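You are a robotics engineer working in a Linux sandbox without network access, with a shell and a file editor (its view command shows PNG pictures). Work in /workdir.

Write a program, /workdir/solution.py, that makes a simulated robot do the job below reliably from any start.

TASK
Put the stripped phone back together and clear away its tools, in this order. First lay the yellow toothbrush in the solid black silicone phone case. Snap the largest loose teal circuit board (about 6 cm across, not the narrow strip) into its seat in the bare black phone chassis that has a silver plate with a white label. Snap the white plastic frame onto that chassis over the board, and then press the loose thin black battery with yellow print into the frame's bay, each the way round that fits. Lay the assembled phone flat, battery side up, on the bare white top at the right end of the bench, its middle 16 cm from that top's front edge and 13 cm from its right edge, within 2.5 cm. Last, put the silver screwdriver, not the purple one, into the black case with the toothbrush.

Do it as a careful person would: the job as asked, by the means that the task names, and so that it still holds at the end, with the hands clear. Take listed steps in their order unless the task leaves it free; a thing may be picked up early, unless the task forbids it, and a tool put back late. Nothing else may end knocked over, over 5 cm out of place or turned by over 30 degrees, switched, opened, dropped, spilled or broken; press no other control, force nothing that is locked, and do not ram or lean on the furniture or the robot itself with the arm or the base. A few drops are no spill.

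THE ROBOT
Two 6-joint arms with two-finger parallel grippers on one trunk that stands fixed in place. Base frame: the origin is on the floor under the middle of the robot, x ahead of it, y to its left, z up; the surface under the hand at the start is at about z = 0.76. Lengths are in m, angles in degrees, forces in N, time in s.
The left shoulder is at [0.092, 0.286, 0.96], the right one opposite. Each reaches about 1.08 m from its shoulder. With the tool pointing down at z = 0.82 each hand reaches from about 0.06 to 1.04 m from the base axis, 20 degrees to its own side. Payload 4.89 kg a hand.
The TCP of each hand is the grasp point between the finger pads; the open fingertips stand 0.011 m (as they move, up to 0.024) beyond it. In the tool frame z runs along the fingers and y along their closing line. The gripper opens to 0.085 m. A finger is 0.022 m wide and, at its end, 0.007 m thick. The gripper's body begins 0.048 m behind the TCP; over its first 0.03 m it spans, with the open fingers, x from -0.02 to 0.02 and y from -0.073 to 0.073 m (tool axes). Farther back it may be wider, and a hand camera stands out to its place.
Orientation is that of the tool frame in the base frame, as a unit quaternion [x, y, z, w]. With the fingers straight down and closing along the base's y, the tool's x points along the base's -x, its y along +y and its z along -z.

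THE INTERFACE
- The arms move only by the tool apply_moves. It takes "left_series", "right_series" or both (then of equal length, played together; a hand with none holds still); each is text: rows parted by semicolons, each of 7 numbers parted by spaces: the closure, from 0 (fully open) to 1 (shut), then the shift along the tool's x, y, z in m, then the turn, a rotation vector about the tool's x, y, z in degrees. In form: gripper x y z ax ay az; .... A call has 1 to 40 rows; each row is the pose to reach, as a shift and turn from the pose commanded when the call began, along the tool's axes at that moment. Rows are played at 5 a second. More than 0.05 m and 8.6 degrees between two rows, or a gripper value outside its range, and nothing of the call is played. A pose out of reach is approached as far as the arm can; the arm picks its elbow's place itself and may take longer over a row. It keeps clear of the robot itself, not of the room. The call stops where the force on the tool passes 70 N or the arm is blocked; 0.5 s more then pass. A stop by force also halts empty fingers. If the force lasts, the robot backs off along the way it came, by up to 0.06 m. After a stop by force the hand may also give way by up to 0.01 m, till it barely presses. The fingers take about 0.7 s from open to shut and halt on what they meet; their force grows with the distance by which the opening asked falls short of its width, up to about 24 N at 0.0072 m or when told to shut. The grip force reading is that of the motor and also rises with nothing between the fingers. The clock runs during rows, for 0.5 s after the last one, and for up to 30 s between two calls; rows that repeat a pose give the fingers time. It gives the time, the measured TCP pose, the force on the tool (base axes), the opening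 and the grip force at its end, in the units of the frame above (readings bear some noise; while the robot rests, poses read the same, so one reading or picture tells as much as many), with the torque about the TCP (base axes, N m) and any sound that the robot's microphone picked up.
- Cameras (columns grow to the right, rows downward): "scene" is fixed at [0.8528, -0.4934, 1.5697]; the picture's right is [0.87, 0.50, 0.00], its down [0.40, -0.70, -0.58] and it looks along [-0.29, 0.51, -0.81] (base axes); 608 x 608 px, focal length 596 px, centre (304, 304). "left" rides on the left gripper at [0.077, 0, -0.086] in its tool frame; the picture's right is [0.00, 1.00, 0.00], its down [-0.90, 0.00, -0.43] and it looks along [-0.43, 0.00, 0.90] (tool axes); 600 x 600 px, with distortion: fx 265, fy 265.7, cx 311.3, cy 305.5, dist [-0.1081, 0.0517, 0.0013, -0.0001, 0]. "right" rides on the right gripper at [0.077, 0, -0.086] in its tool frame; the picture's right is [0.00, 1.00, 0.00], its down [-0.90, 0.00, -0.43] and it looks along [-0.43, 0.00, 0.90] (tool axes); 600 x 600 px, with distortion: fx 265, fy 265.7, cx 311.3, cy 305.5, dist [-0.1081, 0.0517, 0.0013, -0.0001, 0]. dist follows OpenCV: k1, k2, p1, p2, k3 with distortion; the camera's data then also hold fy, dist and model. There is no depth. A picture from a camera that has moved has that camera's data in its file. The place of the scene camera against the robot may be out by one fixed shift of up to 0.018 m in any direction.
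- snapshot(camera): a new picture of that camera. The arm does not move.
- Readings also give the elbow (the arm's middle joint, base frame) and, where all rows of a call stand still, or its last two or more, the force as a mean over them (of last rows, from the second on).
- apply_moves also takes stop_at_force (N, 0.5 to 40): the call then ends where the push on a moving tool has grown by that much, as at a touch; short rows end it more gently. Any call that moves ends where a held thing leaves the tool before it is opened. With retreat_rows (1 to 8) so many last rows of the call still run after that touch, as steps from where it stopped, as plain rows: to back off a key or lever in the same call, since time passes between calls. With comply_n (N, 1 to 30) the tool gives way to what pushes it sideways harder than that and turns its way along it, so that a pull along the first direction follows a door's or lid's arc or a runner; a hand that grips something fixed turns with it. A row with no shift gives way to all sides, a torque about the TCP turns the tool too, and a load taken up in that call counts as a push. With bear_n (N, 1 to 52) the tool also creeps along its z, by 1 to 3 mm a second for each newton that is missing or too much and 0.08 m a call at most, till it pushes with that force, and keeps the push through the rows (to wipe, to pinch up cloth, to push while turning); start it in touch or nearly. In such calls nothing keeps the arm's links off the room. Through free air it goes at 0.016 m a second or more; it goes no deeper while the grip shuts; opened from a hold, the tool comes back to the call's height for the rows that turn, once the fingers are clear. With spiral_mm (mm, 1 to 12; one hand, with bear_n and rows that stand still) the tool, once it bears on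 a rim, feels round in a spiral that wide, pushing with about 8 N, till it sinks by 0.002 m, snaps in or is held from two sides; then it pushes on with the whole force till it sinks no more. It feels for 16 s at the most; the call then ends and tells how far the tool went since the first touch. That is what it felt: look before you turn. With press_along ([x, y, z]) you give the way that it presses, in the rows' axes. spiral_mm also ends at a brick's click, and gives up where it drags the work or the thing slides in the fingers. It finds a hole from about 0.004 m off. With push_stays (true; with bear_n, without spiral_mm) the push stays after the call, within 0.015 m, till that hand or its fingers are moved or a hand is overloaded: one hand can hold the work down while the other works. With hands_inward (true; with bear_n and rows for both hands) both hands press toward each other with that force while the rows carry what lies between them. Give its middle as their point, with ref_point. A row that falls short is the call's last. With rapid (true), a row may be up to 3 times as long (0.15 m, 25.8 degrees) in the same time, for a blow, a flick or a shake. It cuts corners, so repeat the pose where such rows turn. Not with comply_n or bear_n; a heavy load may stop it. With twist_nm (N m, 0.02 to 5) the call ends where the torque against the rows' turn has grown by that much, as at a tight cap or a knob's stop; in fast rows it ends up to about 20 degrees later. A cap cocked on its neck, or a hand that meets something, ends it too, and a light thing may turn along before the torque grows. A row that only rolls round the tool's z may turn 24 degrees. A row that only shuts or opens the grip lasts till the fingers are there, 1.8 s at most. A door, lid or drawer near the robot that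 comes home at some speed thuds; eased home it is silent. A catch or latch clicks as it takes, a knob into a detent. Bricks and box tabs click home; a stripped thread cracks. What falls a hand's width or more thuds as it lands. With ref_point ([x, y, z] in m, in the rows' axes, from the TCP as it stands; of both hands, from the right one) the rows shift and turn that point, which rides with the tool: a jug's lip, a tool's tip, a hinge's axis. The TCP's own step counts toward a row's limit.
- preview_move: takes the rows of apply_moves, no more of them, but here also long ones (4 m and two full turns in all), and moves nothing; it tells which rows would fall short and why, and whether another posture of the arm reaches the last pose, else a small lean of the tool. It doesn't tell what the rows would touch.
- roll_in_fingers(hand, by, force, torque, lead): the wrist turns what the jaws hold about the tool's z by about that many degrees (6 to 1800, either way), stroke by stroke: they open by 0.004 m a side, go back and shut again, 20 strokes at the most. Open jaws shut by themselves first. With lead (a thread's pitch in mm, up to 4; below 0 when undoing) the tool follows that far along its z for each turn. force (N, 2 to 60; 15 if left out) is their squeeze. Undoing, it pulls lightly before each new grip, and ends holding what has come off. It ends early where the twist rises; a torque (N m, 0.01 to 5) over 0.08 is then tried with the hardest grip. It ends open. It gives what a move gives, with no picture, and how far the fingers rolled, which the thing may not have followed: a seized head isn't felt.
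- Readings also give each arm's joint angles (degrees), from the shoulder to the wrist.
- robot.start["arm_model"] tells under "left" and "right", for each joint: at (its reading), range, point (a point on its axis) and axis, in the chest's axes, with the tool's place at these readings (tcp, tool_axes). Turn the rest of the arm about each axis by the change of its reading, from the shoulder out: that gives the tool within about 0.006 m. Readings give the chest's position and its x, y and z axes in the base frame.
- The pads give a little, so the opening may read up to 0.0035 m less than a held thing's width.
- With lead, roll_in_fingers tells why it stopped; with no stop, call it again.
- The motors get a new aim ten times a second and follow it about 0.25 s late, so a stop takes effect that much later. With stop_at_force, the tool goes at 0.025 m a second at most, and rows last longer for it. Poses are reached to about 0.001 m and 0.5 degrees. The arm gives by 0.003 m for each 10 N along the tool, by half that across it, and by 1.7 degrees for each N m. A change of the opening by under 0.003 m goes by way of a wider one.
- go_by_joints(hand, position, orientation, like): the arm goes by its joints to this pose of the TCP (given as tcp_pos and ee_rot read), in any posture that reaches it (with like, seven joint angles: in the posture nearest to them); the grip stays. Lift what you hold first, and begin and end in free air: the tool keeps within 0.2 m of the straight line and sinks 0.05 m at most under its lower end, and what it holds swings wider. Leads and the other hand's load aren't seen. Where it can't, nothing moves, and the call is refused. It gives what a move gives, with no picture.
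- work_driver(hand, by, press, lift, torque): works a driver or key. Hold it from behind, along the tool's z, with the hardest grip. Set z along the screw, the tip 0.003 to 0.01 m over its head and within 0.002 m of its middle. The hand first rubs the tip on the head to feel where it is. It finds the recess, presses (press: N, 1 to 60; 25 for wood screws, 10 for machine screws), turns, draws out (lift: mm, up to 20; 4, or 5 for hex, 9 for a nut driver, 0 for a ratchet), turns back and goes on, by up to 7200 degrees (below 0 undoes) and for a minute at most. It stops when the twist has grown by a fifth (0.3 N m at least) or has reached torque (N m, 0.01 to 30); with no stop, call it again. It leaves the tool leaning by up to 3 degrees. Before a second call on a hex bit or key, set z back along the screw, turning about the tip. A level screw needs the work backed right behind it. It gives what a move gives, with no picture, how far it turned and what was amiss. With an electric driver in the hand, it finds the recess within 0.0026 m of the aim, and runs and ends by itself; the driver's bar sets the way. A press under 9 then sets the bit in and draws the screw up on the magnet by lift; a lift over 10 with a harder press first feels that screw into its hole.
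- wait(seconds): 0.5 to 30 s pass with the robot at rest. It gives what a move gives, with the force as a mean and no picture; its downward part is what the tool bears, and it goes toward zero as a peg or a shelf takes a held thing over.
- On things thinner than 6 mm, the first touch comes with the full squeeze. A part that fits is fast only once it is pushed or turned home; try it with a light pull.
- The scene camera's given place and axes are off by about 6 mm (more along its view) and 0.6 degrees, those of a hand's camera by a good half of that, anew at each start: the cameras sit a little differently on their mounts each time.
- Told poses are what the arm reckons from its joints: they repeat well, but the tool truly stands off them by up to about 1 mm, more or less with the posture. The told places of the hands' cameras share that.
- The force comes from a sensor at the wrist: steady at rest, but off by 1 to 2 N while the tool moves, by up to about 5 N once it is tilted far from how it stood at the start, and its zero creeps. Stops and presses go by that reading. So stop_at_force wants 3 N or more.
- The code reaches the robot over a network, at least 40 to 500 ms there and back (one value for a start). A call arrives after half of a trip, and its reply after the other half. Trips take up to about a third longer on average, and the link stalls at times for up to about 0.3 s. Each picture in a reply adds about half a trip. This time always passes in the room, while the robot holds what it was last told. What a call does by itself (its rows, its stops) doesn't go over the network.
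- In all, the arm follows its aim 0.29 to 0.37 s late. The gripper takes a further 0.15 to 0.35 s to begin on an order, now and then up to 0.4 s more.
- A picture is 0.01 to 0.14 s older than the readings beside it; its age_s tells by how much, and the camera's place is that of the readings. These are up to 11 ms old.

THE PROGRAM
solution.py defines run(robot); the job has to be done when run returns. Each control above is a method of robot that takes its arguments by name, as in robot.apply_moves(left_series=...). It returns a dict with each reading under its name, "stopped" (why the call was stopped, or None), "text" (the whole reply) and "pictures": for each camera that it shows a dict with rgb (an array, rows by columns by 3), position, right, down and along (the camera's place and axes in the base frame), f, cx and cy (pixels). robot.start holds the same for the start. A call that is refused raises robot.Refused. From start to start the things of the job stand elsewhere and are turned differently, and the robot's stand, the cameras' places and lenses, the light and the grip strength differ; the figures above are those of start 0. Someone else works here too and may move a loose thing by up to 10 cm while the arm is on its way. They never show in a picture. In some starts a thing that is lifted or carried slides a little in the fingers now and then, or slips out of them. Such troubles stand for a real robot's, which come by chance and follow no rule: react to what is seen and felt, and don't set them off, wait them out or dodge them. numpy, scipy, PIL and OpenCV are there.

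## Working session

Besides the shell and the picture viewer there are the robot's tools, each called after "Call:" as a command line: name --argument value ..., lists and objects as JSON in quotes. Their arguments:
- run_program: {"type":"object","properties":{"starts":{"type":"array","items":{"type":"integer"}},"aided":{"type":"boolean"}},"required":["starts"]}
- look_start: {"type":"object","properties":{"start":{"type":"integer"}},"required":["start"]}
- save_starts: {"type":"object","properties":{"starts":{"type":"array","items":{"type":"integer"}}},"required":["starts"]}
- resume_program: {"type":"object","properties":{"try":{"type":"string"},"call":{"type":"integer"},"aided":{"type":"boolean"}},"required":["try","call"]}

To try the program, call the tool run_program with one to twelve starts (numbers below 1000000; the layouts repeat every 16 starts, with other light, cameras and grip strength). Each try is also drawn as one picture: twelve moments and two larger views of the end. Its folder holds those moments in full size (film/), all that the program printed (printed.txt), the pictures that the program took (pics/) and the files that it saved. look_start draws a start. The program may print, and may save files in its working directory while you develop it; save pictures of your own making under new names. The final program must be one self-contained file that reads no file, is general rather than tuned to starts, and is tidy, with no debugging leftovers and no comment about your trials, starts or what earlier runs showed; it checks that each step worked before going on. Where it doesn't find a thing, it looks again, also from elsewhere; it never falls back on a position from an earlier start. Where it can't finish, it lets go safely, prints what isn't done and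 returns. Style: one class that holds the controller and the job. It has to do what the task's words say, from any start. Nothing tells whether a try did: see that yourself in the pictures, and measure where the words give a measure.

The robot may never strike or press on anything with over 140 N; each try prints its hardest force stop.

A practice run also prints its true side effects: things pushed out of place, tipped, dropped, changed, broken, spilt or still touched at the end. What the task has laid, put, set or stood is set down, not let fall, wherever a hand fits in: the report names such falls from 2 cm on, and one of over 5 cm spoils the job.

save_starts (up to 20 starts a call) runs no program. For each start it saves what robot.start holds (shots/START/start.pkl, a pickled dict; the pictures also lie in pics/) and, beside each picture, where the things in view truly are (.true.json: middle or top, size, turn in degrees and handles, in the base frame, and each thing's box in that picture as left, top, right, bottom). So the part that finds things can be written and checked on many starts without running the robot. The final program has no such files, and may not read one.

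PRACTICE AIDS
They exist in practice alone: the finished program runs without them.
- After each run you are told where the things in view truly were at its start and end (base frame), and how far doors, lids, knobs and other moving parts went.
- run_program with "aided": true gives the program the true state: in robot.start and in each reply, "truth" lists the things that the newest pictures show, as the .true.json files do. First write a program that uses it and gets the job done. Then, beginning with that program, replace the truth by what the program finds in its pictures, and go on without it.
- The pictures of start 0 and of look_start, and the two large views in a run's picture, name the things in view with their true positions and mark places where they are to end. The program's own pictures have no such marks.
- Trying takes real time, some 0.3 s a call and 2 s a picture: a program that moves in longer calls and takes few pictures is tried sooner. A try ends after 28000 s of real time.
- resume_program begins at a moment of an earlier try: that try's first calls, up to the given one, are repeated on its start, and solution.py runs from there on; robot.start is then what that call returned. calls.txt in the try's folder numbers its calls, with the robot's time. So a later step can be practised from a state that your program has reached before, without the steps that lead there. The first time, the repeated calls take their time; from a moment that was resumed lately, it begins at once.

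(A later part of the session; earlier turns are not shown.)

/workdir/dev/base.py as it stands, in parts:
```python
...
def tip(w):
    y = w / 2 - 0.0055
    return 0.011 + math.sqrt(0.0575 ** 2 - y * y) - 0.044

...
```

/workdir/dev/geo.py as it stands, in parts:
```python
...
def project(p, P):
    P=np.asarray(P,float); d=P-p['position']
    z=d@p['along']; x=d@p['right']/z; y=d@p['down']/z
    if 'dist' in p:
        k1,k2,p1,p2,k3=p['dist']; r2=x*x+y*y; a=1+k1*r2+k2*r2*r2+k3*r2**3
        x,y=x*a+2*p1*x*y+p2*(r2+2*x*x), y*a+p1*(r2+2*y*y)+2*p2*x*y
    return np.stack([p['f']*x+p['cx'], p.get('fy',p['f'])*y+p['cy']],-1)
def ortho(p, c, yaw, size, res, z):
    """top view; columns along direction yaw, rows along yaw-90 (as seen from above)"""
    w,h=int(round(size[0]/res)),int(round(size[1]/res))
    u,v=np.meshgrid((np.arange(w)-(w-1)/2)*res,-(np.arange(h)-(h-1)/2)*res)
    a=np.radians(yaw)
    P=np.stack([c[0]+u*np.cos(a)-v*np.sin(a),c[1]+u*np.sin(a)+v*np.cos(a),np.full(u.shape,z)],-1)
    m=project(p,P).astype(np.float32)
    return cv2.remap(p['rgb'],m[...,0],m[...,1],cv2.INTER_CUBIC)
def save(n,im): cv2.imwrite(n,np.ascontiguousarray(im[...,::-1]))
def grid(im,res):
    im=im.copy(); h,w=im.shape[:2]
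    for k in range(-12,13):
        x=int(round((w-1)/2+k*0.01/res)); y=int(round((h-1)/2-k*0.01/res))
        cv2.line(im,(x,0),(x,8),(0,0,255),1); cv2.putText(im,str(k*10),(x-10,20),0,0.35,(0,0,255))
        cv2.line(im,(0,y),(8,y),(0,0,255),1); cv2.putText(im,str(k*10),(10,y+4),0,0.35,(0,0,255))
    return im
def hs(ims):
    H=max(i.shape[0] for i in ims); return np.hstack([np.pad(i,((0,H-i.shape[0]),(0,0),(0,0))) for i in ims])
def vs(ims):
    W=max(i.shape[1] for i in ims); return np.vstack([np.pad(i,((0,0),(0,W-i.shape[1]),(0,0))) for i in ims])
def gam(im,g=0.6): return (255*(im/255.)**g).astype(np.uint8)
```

Call:
run_program --starts '[0]'

```text
start 0: the program ran to its end; ended at 229 s after 126 calls; force stops 0; side effects: none; picture: runs/003_start0/film.png
truly, at the start (base frame, m): toothbrush middle [0.577, 0.11, 0.768], turned 57.0 degrees; black silicone case top [0.757, -0.036, 0.764], turned 140.0 degrees; phone chassis middle [0.763, 0.16, 0.763], turned -91.0 degrees; white side top top [0.66, -0.185, 0.76], turned -90.0 degrees; silver screwdriver middle [0.697, 0.006, 0.765], turned -63.0 degrees; spray button middle [0.809, -0.197, 0.963], slid to -0.0 (shut 0.0, open 0.005); white spray head middle [0.809, -0.197, 0.857], turned -90.0 degrees; small charging plug middle [0.677, -0.034, 0.763], turned 123.0 degrees; clear spray bottle middle [0.809, -0.197, 0.85], turned -90.0 degrees; large phone battery middle [0.682, 0.471, 0.783], turned -94.0 degrees; opened smartphone middle [0.693, 0.468, 0.782], turned -94.0 degrees; white tablet middle [0.69, 0.475, 0.773], turned -95.0 degrees; black silicone case middle [0.757, -0.036, 0.768], turned 140.0 degrees; black tablet middle [0.703, 0.465, 0.764], turned -93.0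 degrees; white phone frame middle [0.6, 0.29, 0.764], turned -90.0 degrees; silver screwdriver swivel cap middle [0.747, 0.037, 0.766], turned to -0.0 degrees (shut 0.0, open 360.0)
truly, at the end (base frame, m): toothbrush middle [0.51, 0.15, 0.768], turned 63.0 degrees; black silicone case top [0.757, -0.036, 0.764], turned 140.0 degrees; phone chassis middle [0.763, 0.16, 0.763], turned -91.0 degrees; white side top top [0.66, -0.185, 0.76], turned -90.0 degrees; silver screwdriver middle [0.697, 0.006, 0.765], turned -63.0 degrees; side power key middle [0.63, 0.255, 0.763], slid to -0.0 (shut 0.0, open 0.0); main circuit board middle [0.641, 0.131, 0.761], turned -91.0 degrees; white phone frame middle [0.6, 0.29, 0.764], turned -90.0 degrees; charging port board middle [0.709, 0.083, 0.761], turned -112.0 degrees; small antenna board middle [0.755, 0.055, 0.761], turned -20.0 degrees; silver screwdriver swivel cap middle [0.747, 0.037, 0.766], turned to -0.0 degrees (shut 0.0, open 360.0); small charging plug middle [0.677, -0.034, 0.763], turned 123.0 degrees; phone battery middle [0.79, 0.29, 0.762], turned -90.0 degrees; camera lens cover middle [0.832, 0.109, 0.762], turned -54.0 degrees; black silicone case middle [0.757, -0.036, 0.768], turned 140.0 degrees; large phone battery middle [0.682, 0.471, 0.783], turned -94.0 degrees
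truly, parts that move: spray button slides from 0 (shut) to 5 (open) mm: -0 at the start, -0 to -0 on the way, -0 at the end; silver screwdriver swivel cap turns from 0 (shut) to 360 (open) degrees: -0 at the start, -0 to -0 on the way, -0 at the end; sensor flex strip turns from 0 (shut) to 80 (open) degrees: 0 at the start, 0 to 0 on the way, 0 at the end; sensor flex strip turns from 0 (shut) to 80 (open) degrees: 0 at the start, 0 to 0 on the way, 0 at the end; black flex cable turns from 0 (shut) to 80 (open) degrees: -1.8 at the start, -1.8 to -1.8 on the way, -1.8 at the end; black flex cable turns from 0 (shut) to 80 (open) degrees: -0.4 at the start, -0.4 to -0.4 on the way, -0.4 at the end; sensor flex strip turns from 0 (shut) to 80 (open) degrees: -0 at the start, -0 to -0 on the way, -0 at the end; black flex cable turns from 0 (shut) to 80 (open) degrees: 0.2 at the start, 0.2 to 0.2 on the way, 0.2 at the end
ed pose now lies on the row's line, as far along as the tool got [] t 193.3
TOUCH 0.45 0.0473 0.021560310666270954 0.03479999999999994 [0.4, 0.1, 5.7]
   WAIT 0.03500000000000003 [-0.6, 0.7, 6.9] 0.0475
go left [0.55 0.19 0.8 ] err [-0.4 -0.1 -1.6] [ 0.08 -0.41  0.  ] w 0.0467 F [0.6, 0.6, 0.3] None [] t 196.9
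go left [0.55 0.19 0.8 ] err [ 0.1  0.1 -0.4] [0.32 0.16 0.  ] w 0.0335 F [0.4, 0.4, 0.3] None [] t 199.2
go left [0.55   0.19   0.7874] err [ 1.    0.2  10.01] [-0.49  0.65  0.  ] w 0.0356 F [-2.3, 2.1, 24.3] None [] t 201.4
go left [0.55   0.19   0.7774] err [ 1.    0.2  20.51] [-0.32  0.49 -0.16] w 0.034 F [0.2, 0.4, 2.4] stopped in row 4 (left hand): the force on the tool changed by as much as was asked; the commanded pose now lies on the row's line, as far along as the tool got [] t 203.2
TOUCH 0.6 0.0335 0.023388717843199805 0.037900000000000045 [0.2, 0.4, 2.4]
   WAIT 0.037799999999999945 [1.0, 1.1, 3.2] 0.0335
go left [0.55 0.19 0.8 ] err [-0.3  0.2 -0.6] [-0.   -0.16  0.  ] w 0.0335 F [0.3, 0.4, 0.4] None [] t 206.7
go left [0.55 0.19 0.8 ] err [-0.3  0.1 -0.5] [-0.   -0.16 -0.16] w 0.0167 F [0.4, 0.4, 0.2] None [] t 209.1
go left [0.55   0.19   0.7884] err [ 0.4  -0.1  10.37] [0.41 0.24 0.32] w 0.0175 F [-2.4, 3.7, 24.8] None [] t 211.4
go left [0.55   0.19   0.7784] err [ 0.6  -0.1  20.47] [0.49 0.49 0.16] w 0.0167 F [1.1, 0.6, 1.8] stopped in row 3 (left hand): the force on the tool changed by as much as was asked; the commanded pose now lies on the row's line, as far along as the tool got [] t 213.0
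TOUCH 0.8 0.0167 0.024429326132212284 0.038900000000000046 [1.1, 0.6, 1.8]
   WAIT 0.039000000000000035 [0.5, 0.6, 0.8] 0.0167
go left [0.55 0.19 0.8 ] err [-0.1 -0.4 -1.2] [-0.   -0.    0.32] w 0.0167 F [0.6, 0.3, 0.2] None [] t 216.6
go left [0.55 0.19 0.8 ] err [-0.6  0.3  0.7] [ 0.    0.   -0.16] w 0.0 F [0.4, 0.3, 0.5] None [] t 218.9
go left [0.55   0.19   0.7882] err [ 0.4   0.1  -0.04] [ 0.    0.   -0.16] w 0.0 F [0.4, 0.4, 0.4] None [] t 221.2
go left [0.55   0.19   0.7782] err [ 0.8  -0.2   5.56] [ 0.    0.   -0.16] w 0.0 F [0.9, 0.2, 0.5] stopped in row 13 (left hand): the force on the tool changed by as much as was asked; the commanded pose now lies on the row's line, as far along as the tool got [] t 224.9
TOUCH 1.0 0.0 0.024236352085016746 0.023800000000000043 [0.9, 0.2, 0.5]
   WAIT 0.023800000000000043 [0.8, 0.1, 0.4] 0.0
go left [0.55 0.19 0.8 ] err [-0.5 -0.5 -0.1] [ 0.    0.   -0.16] w 0.0 F [0.6, 0.4, 0.0] None [] t 228.4
```

```bash
cd /workdir; R=$(ls -d runs/* | tail -1); echo $R; grep -A14 -m1 TOUCH $R/printed.txt; grep -B1 -A1 TOUCH $R/printed.txt | cut -c1-250;  python3 -c "
import sys; sys.path.insert(0,'dev')
from geo import *
L={d['name']:d for d in pickle.load(open('$R/log.pkl','rb'))}
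for n,ks in enumerate((('frame','battery'),('chassis','board'))):
  save(f'dev/a{n}.png',vs([hs([cv2.resize(gam(L[f'{k}_{y}']['rgb'][120:420,90:530],0.7),None,fx=1,fy=1) for y in (0,90,150,-90)]) for k in ks]))
"
```

```text
runs/003_start0
TOUCH 0.0 0.0853 0.010887669111038473 0.01090000000000002 [0.3, 0.3, 1.1]
time: 159.7
left_tcp_pos: [0.5502, 0.1901, 0.7709]
left_ee_rot: [0.707, -0.707, 0.001, 0.0]
left_ft_force: [0.3, 0.3, 1.1]
left_torque: [-0.05, 0.02, 0.02]
left_grip_width: 0.0853
left_finger_force: 0.0
left_joint angles: [10.7, 28.2, 0.0, 117.0, 145.2, 89.9, 100.7]
left_elbow: [0.256, 0.3761, 1.335]
right_tcp_pos: [0.4504, -0.3499, 1.0497]
right_ee_rot: [0.001, 1.0, 0.0, 0.0]
right_ft_force: [-0.5, 0.1, -0.5]
right_torque: [-0.02, -0.08, -0.01]
right_grip_width: 0.0853
go left [0.55   0.19   0.7649] err [0.2  0.1  6.01] [-0.08 -0.08  0.  ] w 0.0853 F [0.3, 0.3, 1.1] stopped in row 14 (left hand): the force on the tool changed by as much as was asked; the commanded pose now lies on the row's line, as far along as th
TOUCH 0.0 0.0853 0.010887669111038473 0.01090000000000002 [0.3, 0.3, 1.1]
time: 159.7
--
go left [0.55   0.19   0.7696] err [ 0.2  -0.1   5.68] [-0.08  0.08  0.  ] w 0.0724 F [0.9, 0.3, 1.1] stopped in row 14 (left hand): the force on the tool changed by as much as was asked; the commanded pose now lies on the row's line, as far along as
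TOUCH 0.15 0.0724 0.015618514991718943 0.01529999999999998 [0.9, 0.3, 1.1]
   WAIT 0.01529999999999998 [0.6, 0.6, 1.0] 0.0724
--
go left [0.55   0.19   0.7732] err [ 0.   -0.3   5.67] [-0.08  0.24  0.  ] w 0.0597 F [0.7, 0.3, 0.5] stopped in row 13 (left hand): the force on the tool changed by as much as was asked; the commanded pose now lies on the row's line, as far along as
TOUCH 0.3 0.0591 0.019228799526697912 0.018900000000000028 [0.7, 0.3, 0.5]
   WAIT 0.019000000000000017 [0.4, 0.2, 0.3] 0.0591
--
go left [0.55   0.19   0.7756] err [ 0.3   0.2  19.24] [-0.16  0.81  0.08] w 0.0475 F [0.4, 0.1, 5.7] stopped in row 3 (left hand): the force on the tool changed by as much as was asked; the commanded pose now lies on the row's line, as far along as 
TOUCH 0.45 0.0473 0.021560310666270954 0.03479999999999994 [0.4, 0.1, 5.7]
   WAIT 0.03500000000000003 [-0.6, 0.7, 6.9] 0.0475
--
go left [0.55   0.19   0.7774] err [ 1.    0.2  20.51] [-0.32  0.49 -0.16] w 0.034 F [0.2, 0.4, 2.4] stopped in row 4 (left hand): the force on the tool changed by as much as was asked; the commanded pose now lies on the row's line, as far along as t
TOUCH 0.6 0.0335 0.023388717843199805 0.037900000000000045 [0.2, 0.4, 2.4]
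   WAIT 0.037799999999999945 [1.0, 1.1, 3.2] 0.0335
--
go left [0.55   0.19   0.7784] err [ 0.6  -0.1  20.47] [0.49 0.49 0.16] w 0.0167 F [1.1, 0.6, 1.8] stopped in row 3 (left hand): the force on the tool changed by as much as was asked; the commanded pose now lies on the row's line, as far along as the
TOUCH 0.8 0.0167 0.024429326132212284 0.038900000000000046 [1.1, 0.6, 1.8]
   WAIT 0.039000000000000035 [0.5, 0.6, 0.8] 0.0167
--
go left [0.55   0.19   0.7782] err [ 0.8  -0.2   5.56] [ 0.    0.   -0.16] w 0.0 F [0.9, 0.2, 0.5] stopped in row 13 (left hand): the force on the tool changed by as much as was asked; the commanded pose now lies on the row's line, as far along as th
TOUCH 1.0 0.0 0.024236352085016746 0.023800000000000043 [0.9, 0.2, 0.5]
   WAIT 0.023800000000000043 [0.8, 0.1, 0.4] 0.0
```

View /workdir/dev/a0.png

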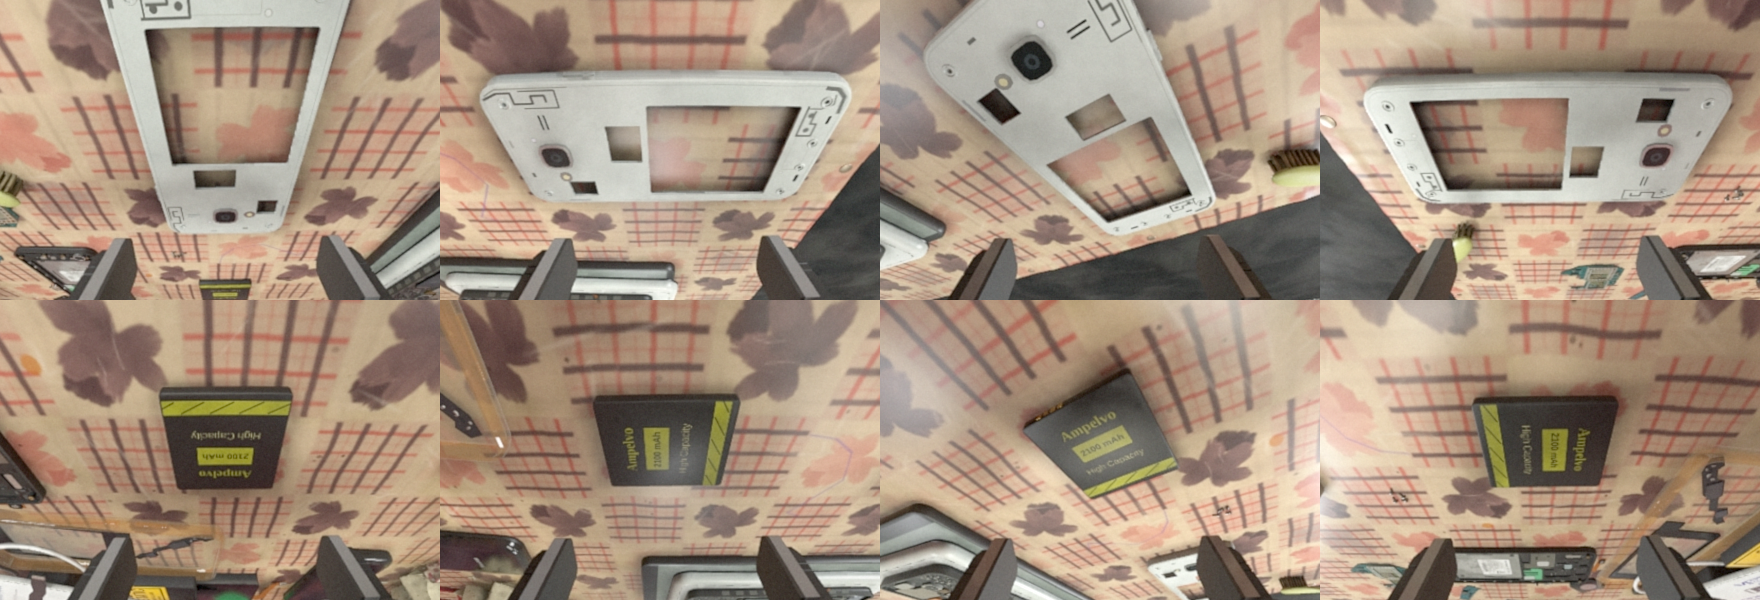

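View /workdir/dev/a1.png

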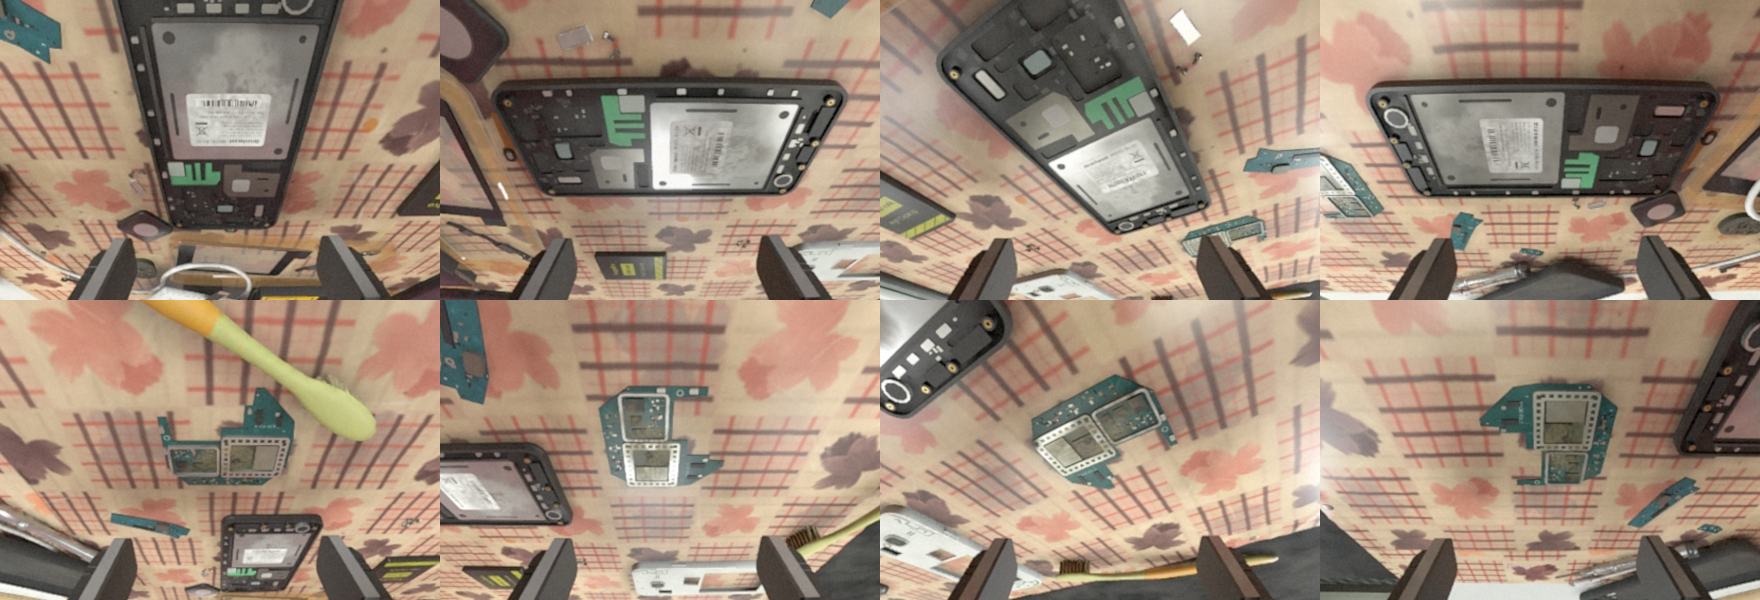

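```bash
cd /workdir
cat > dev/cal.py <<'E'
import sys; sys.path.insert(0,'/workdir/dev')
from geo import *
from scipy.spatial.transform import Rotation as Rot
from scipy.optimize import least_squares
def fix(p,x):
    A=np.stack([p['right'],p['down'],p['along']],1)
    A=Rot.from_matrix(A).as_matrix()
    B=A@Rot.from_rotvec(x[3:6]).as_matrix()
    q=dict(p); q['position']=p['position']+A@x[:3]; q['right'],q['down'],q['along']=B.T
    return q
def rays(p,uv):
    K=np.array([[p['f'],0,p['cx']],[0,p['fy'],p['cy']],[0,0,1]])
    n=cv2.undistortPointsIter(np.asarray(uv,float).reshape(-1,1,2),K,np.array(p['dist'],float),None,None,(3,30,1e-9)).reshape(-1,2)
    return np.c_[n,np.ones(len(n))]
def hit(p,n,z):
    d=n@np.stack([p['right'],p['down'],p['along']])
    return p['position']+d*((z-p['position'][2])/d[:,2])[:,None]
def matches(a,b,c,z,res=0.0005,S=0.3):
    ims=[];n=int(round(S/res))
    def world(uv): return np.c_[c[0]+(uv[:,0]-(n-1)/2)*res,c[1]-(uv[:,1]-(n-1)/2)*res,np.full(len(uv),z)]
    sift=cv2.SIFT_create(contrastThreshold=0.02)
    out=[]
    for p in (a,b):
        g=cv2.cvtColor(ortho(p,c,0,(S,S),res,z),cv2.COLOR_RGB2GRAY).astype(np.float32)
        g=np.log(g+10); g=cv2.GaussianBlur(g,(0,0),0.8)-cv2.GaussianBlur(g,(0,0),6)
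        g=g/np.sqrt(cv2.GaussianBlur(g*g,(0,0),10)+1e-3)
        ims.append(np.clip(128+50*g,0,255).astype(np.uint8))
    P=cv2.goodFeaturesToTrack(ims[0],600,0.05,12,blockSize=9)
    Q,ok,e=cv2.calcOpticalFlowPyrLK(ims[0],ims[1],P,None,winSize=(21,21),maxLevel=2)
    P2,ok2,e=cv2.calcOpticalFlowPyrLK(ims[1],ims[0],Q,None,winSize=(21,21),maxLevel=2)
    P,Q,P2=P[:,0],Q[:,0],P2[:,0]
    ua,ub=project(a,world(P)),project(b,world(Q))
    k=(ok[:,0]>0)&(np.linalg.norm(P-P2,axis=1)<0.3)&(e[:,0]<22)
    for u in (ua,ub): k&=(u[:,0]>15)&(u[:,0]<585)&(u[:,1]>15)&(u[:,1]<340)
    return ua[k],ub[k]
def calibrate(ps,pairs,free=(),verbose=True):
    x=np.zeros(9); x[6]=0.76
    for it in range(3):
        M=[]
        for i,j in pairs:
            a,b=fix(ps[i],x),fix(ps[j],x)
            c=(hit(a,np.array([[0,-0.3,1]]),0.76)+hit(b,np.array([[0,-0.3,1]]),0.76))[0]/2
            ua,ub=matches(a,b,c,x[6])
            if len(ua)>5: M.append((i,j,rays(a,ua),rays(b,ub)))
        def f(y):
            z=y[6] if 'z' in free else 0.76
            s=np.array([1+y[7],1+y[7],1]) if 'f' in free else 1
            return np.concatenate([(hit(fix(ps[i],y),na*s,z)-hit(fix(ps[j],y),nb*s,z))[:,:2].ravel() for i,j,na,nb in M])*1000
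        r=least_squares(f,x,loss='cauchy',f_scale=0.5 if it==0 else 0.15,x_scale=0.001); x=r.x
        if verbose: print(it,[len(m[2]) for m in M],np.round(x[:3]*1000,2),np.round(np.degrees(x[3:6]),3),np.round(x[6:8],4),'med',np.median(abs(r.fun)).round(3))
    if verbose:
        k=0
        for m in M:
            e=r.fun[k:k+2*len(m[2])].reshape(-1,2); k+=e.size; print('  ',m[0],m[1],np.median(e,0).round(2),np.median(abs(e-np.median(e,0))).round(2))
    return x
if __name__=='__main__':
    L={d['name']:d for d in pickle.load(open('runs/003_start0/log.pkl','rb'))}
    L.update({d['name']:d for d in pickle.load(open('runs/002_start0/log.pkl','rb'))})
    P=[('cal_0','cal_60'),('cal_60','cal_120'),('cal_0','cal_-60'),('cal_-60','cal_-120'),('cal_120','cal_-120')]
    calibrate(L,P)
    P2=[(k+'_a',k+'_'+s) for k in ('frame','battery','chassis') for s in 'bc']
    x=calibrate(L,P+P2); np.save('dev/x0.npy',x)
    P3=[(k+'_a',k+'_'+s) for k in ('frame','battery') for s in ('0','90','150','-90')]
    calibrate(L,P+P2+P3,free=('z','f'))
E
time python3 dev/cal.py
```

```text
0 [237, 215, 235, 204, 97] [ -0.45   1.   138.55] [0.046 0.471 0.13 ] [0.76 0.  ] med 0.172
1 [9, 9, 8, 10] [ -1.81   0.57 138.42] [-0.394  2.556 -3.938] [0.76 0.  ] med 0.284
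2 [8, 7, 9, 9] [  0.28   2.41 173.5 ] [43.151 -5.822 20.306] [0.76 0.  ] med 0.184
   cal_0 cal_60 [0.18 0.59] 0.02
   cal_60 cal_120 [-0.27 -0.52] 0.07
   cal_-60 cal_-120 [-0.06 -0.07] 0.12
   cal_120 cal_-120 [0.06 0.07] 0.06
0 [237, 215, 235, 204, 97, 135, 82, 148, 106, 122, 91] [-2.38 -2.67 -0.46] [0.211 0.202 0.628] [0.76 0.  ] med 0.152
1 [237, 235, 239, 231, 157, 131, 101, 139, 130, 121, 122] [-2.34 -2.69 -0.57] [0.191 0.192 0.66 ] [0.76 0.  ] med 0.15
2 [238, 237, 240, 228, 158, 130, 99, 138, 131, 124, 121] [-2.35 -2.69 -0.57] [0.189 0.195 0.662] [0.76 0.  ] med 0.15
   cal_0 cal_60 [0.12 0.12] 0.07
   cal_60 cal_120 [ 0.02 -0.12] 0.14
   cal_0 cal_-60 [-0.06 -0.09] 0.09
   cal_-60 cal_-120 [0.28 0.05] 0.08
   cal_120 cal_-120 [0.11 0.09] 0.11
   frame_a frame_b [ 0.11 -0.15] 0.08
   frame_a frame_c [-0.   -0.09] 0.08
   battery_a battery_b [-0.05  0.29] 0.1
   battery_a battery_c [-0.06  0.18] 0.08
   chassis_a chassis_b [-0.06 -0.01] 0.11
   chassis_a chassis_c [ 0.14 -0.22] 0.21
0 [237, 215, 235, 204, 97, 135, 82, 148, 106, 122, 91, 173, 44, 66, 30, 202, 102, 107, 69] [-2.42 -2.78 -0.94] [0.134 0.211 0.632] [ 0.7601 -0.0044] med 0.135
1 [238, 243, 239, 231, 152, 132, 102, 140, 134, 120, 121, 174, 73, 115, 78, 188, 126, 159, 128] [-2.45 -2.79 -1.  ] [0.122 0.222 0.622] [ 0.7601 -0.0043] med 0.134
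2 [238, 240, 238, 229, 153, 131, 103, 139, 136, 119, 120, 171, 74, 113, 78, 193, 129, 161, 127] [-2.45 -2.8  -1.  ] [0.118 0.221 0.622] [ 0.7601 -0.0043] med 0.134
   cal_0 cal_60 [0.09 0.09] 0.06
   cal_60 cal_120 [ 0.02 -0.14] 0.12
   cal_0 cal_-60 [-0.04 -0.07] 0.08
   cal_-60 cal_-120 [0.3  0.01] 0.08
   cal_120 cal_-120 [0.15 0.14] 0.11
   frame_a frame_b [ 0.16 -0.18] 0.07
   frame_a frame_c [-0.01 -0.14] 0.08
   battery_a battery_b [0.   0.25] 0.09
   battery_a battery_c [-0.09  0.13] 0.07
   chassis_a chassis_b [-0.01 -0.04] 0.12
   chassis_a chassis_c [ 0.15 -0.21] 0.18
   frame_a frame_0 [0.12 0.08] 0.09
   frame_a frame_90 [-0.09 -0.45] 0.11
   frame_a frame_150 [0.01 0.03] 0.06
   frame_a frame_-90 [ 0.13 -0.03] 0.19
   battery_a battery_0 [-0.16  0.06] 0.07
   battery_a battery_90 [0.03 0.  ] 0.06
   battery_a battery_150 [-0.07  0.06] 0.07
   battery_a battery_-90 [0.02 0.2 ] 0.15/workdir/dev/geo.py:15: RuntimeWarning: overflow encountered in cast
  m=project(p,P).astype(np.float32)

real	0m23.509s
user	0m23.185s
sys	0m4.821s
```

```bash
cd /workdir; cat > dev/sweep.py <<'E'
from cal import *
L={d['name']:d for d in pickle.load(open('runs/003_start0/log.pkl','rb'))}
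L.update({d['name']:d for d in pickle.load(open('runs/002_start0/log.pkl','rb'))})
x=np.r_[np.array([-2.45,-2.8,-1.0])/1000,np.radians([0.118,0.221,0.622])]
def V(n):
    p=fix(L[n],x); p['f']=p['f']/(1-0.0043); p['fy']=p['fy']/(1-0.0043); return p
def fine(im,res,step=0.005):
    im=im.copy(); h,w=im.shape[:2]
    for i in range(-20,21):
        for j in range(-20,21):
            X=int(round((w-1)/2+i*step/res)); Y=int(round((h-1)/2-j*step/res))
            if 0<=X<w and 0<=Y<h: cv2.circle(im,(X,Y),1 if (i%2 or j%2) else 2,(255,0,0),-1)
    return grid(im,res)
if __name__=='__main__':
    import matplotlib
E
cat > dev/t.py <<'E'
from sweep import *
out=[]
for k,c,yaw,size in (('chassis',(0.763,0.16),-90.6,(0.075,0.145)),('frame',(0.6,0.29),-90,(0.075,0.145)),('board',(0.641,0.131),-91,(0.075,0.07)),('battery',(0.79,0.29),-90,(0.075,0.07))):
    r=0.0003; zs=np.arange(0.759,0.7701,0.00025); C=[]
    vs_=[V(f'{k}_{s}') for s in ('a','c','90','150','-90','0')]
    for z in zs:
        G=[]
        for v in vs_:
            g=cv2.cvtColor(ortho(v,c,yaw,size,r,z),cv2.COLOR_RGB2GRAY).astype(np.float32); g=np.log(g+10)
            g=cv2.GaussianBlur(g,(0,0),1)-cv2.GaussianBlur(g,(0,0),3); G.append(g/np.sqrt(cv2.GaussianBlur(g*g,(0,0),4)+1e-4))
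        G=np.array(G); C.append(cv2.GaussianBlur(G.sum(0)**2-(G**2).sum(0),(0,0),3)/30)
    C=np.array(C); Z=(zs[C.argmax(0)]-0.76)*1000; ok=C.max(0)>0.3
    im=cv2.applyColorMap(np.clip(Z*25,0,255).astype(np.uint8),cv2.COLORMAP_TURBO)[...,::-1]*ok[...,None]
    im=cv2.resize(im.astype(np.uint8),None,fx=2,fy=2,interpolation=0)
    for i in range(8,Z.shape[0],20):
        for j in range(4,Z.shape[1],20):
            if ok[i,j]: cv2.putText(im,'%.1f'%Z[i,j],(2*j-8,2*i+4),0,0.33,(255,255,255))
    out.append(grid(im,r/2))
save('dev/a.png',hs([out[0],out[1],vs(out[2:])]))
E
sed -i '/__main__/,$d' dev/sweep.py; PYTHONPATH=dev python3 dev/t.py
```

```text
Traceback (most recent call last):
  File "/workdir/dev/t.py", line 1, in <module>
    from sweep import *
  File "/workdir/dev/sweep.py", line 1, in <module>
    from cal import *
  File "/workdir/dev/cal.py", line 2, in <module>
    from geo import *
  File "/workdir/dev/geo.py", line 1, in <module>
    import numpy as np, cv2, pickle
ModuleNotFoundError: No module named 'cv2'
```

View /workdir/dev/a.png

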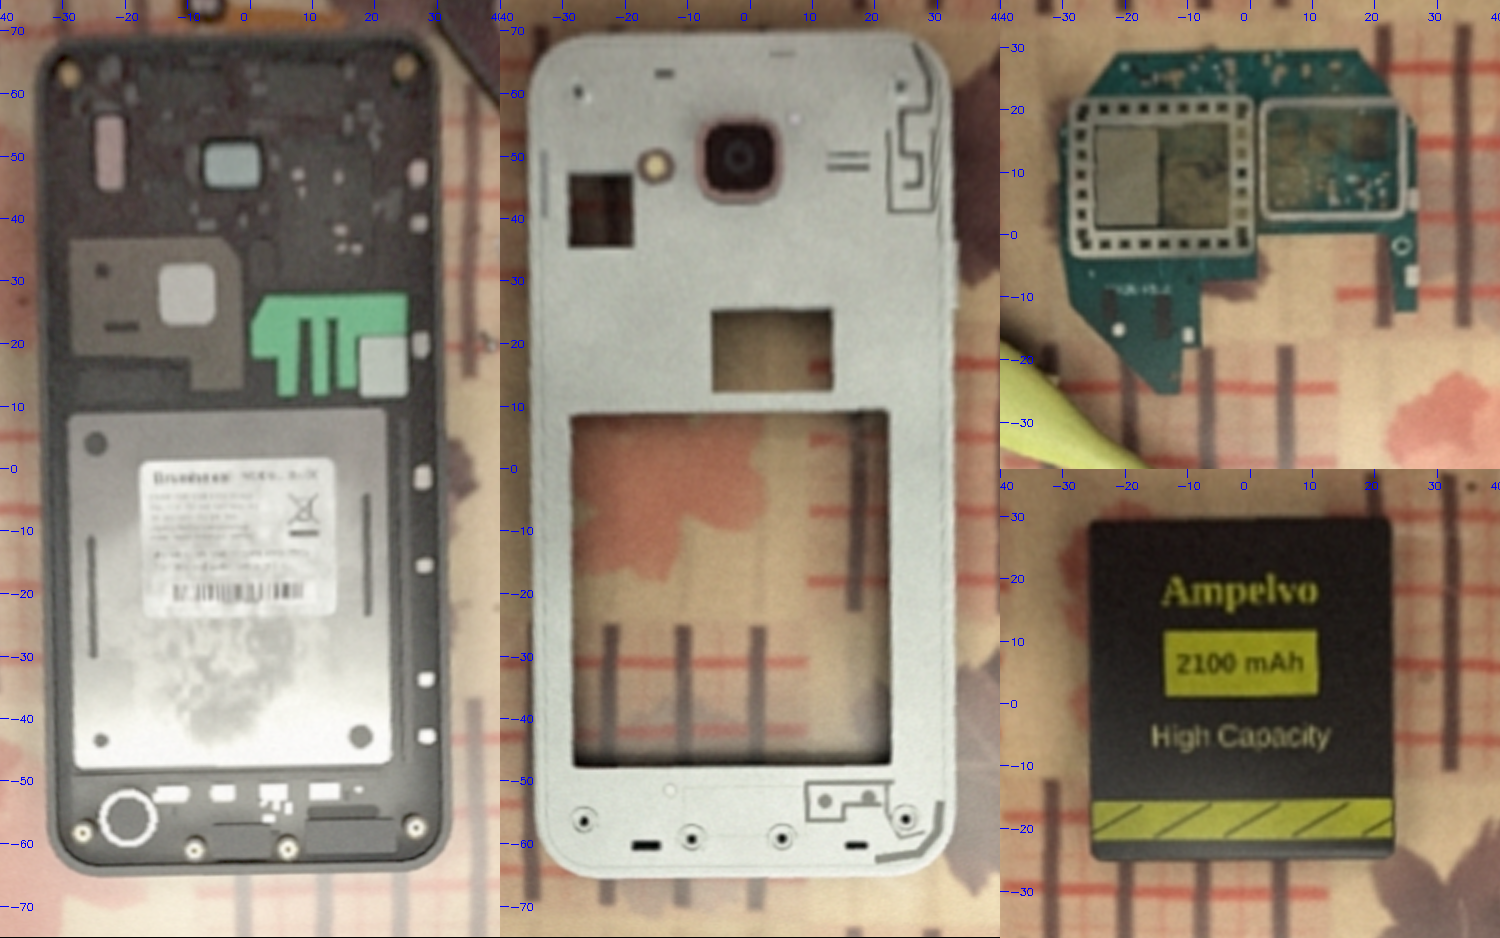

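```bash
cd /workdir; rm dev/a.png; python3 dev/t.py
```

```text
(no output)
```

View /workdir/dev/a.png

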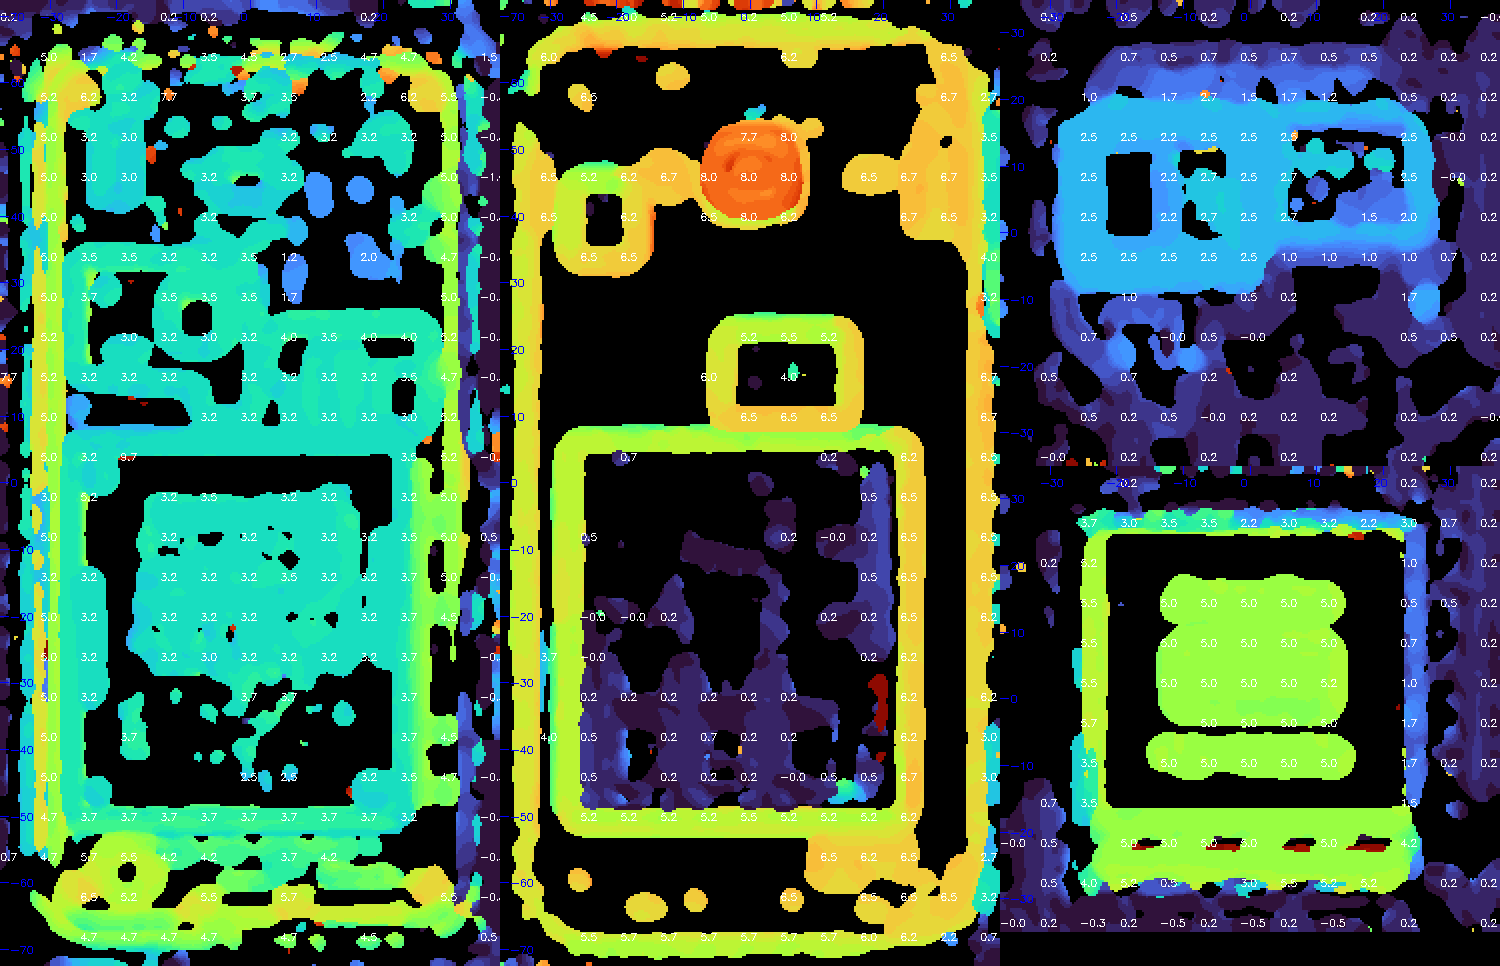

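```bash
cd /workdir; cat > dev/t.py <<'E'
from sweep import *
def avg(k,c,yaw,size,r,z,views=('a','c','b')):
    return np.mean([ortho(V(f'{k}_{s}'),c,yaw,size,r,z) for s in views],0).astype(np.uint8)
r=0.000125
a=fine(gam(avg('chassis',(0.763,0.16),-90.6,(0.075,0.145),r,0.7632,('a','c','-90')),0.65),r)
f=fine(avg('frame',(0.6,0.29),-90,(0.075,0.145),r,0.7664,('a','c','-90')),r)
b=fine(avg('board',(0.641,0.131),-91,(0.07,0.07),r,0.7612,('a','c')),r)
c=fine(avg('battery',(0.79,0.29),-90,(0.07,0.07),r,0.765,('a','c','-90')),r)
save('dev/a.png',hs([a,f,vs([b,c])]))
E
rm dev/a.png; python3 dev/t.py
```

```text
(no output)
```

View /workdir/dev/a.png

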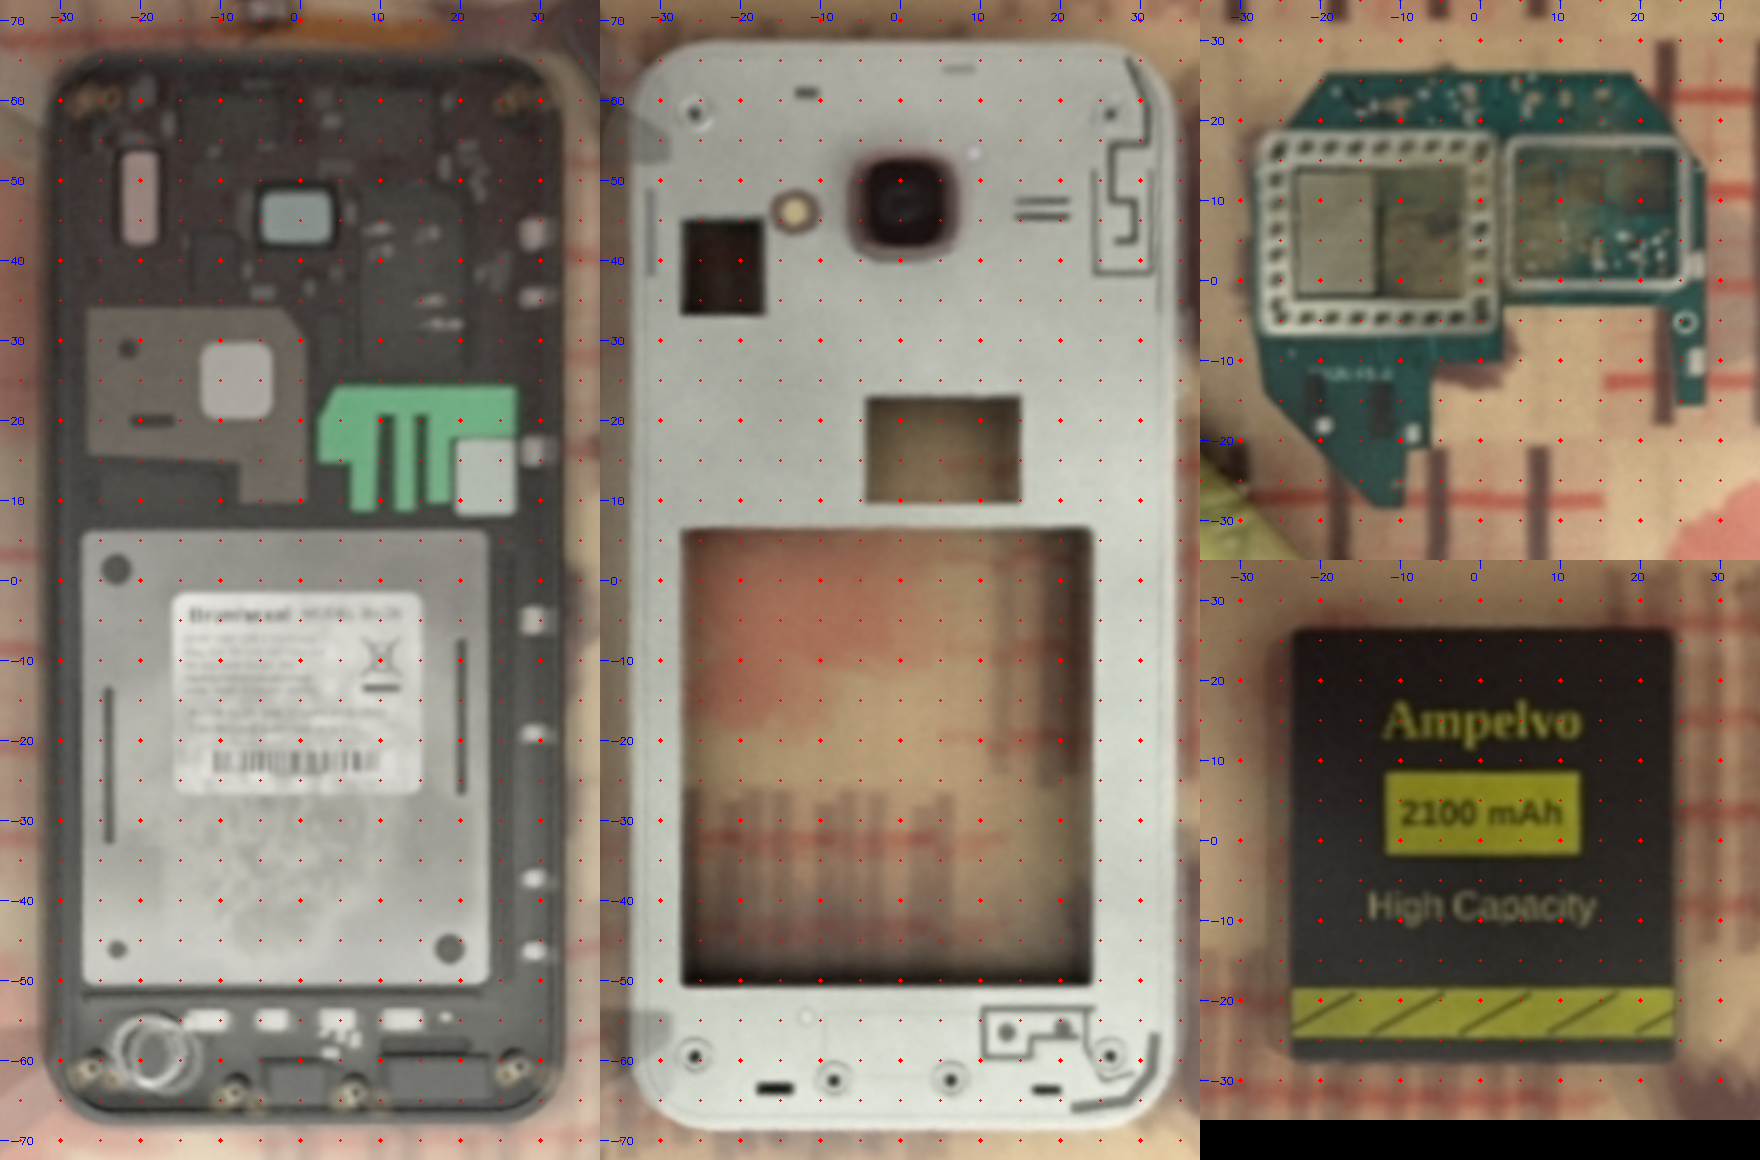

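```bash
cd /workdir
cat > dev/t.py <<'E'
from sweep import *
r=0.0002
a=fine(gam(ortho(V('case_a'),(0.757,-0.036),140,(0.1,0.19),r,0.772),0.6),r)
a2=fine(gam(ortho(V('case_a'),(0.757,-0.036),140,(0.1,0.19),r,0.764),0.6),r)
d=fine(ortho(V('driver_a'),(0.697,0.006),-58,(0.07,0.19),r,0.765),r)
b=fine(ortho(V('brush_a'),(0.577,0.11),57-90,(0.04,0.19),r,0.768),r)
b2=fine(ortho(V('cal_120'),(0.577,0.11),57-90,(0.04,0.19),r,0.768),r)
save('dev/a.png',hs([a,a2,d,b]))
E
rm dev/a.png; python3 dev/t.py
```

```text
(no output)
```

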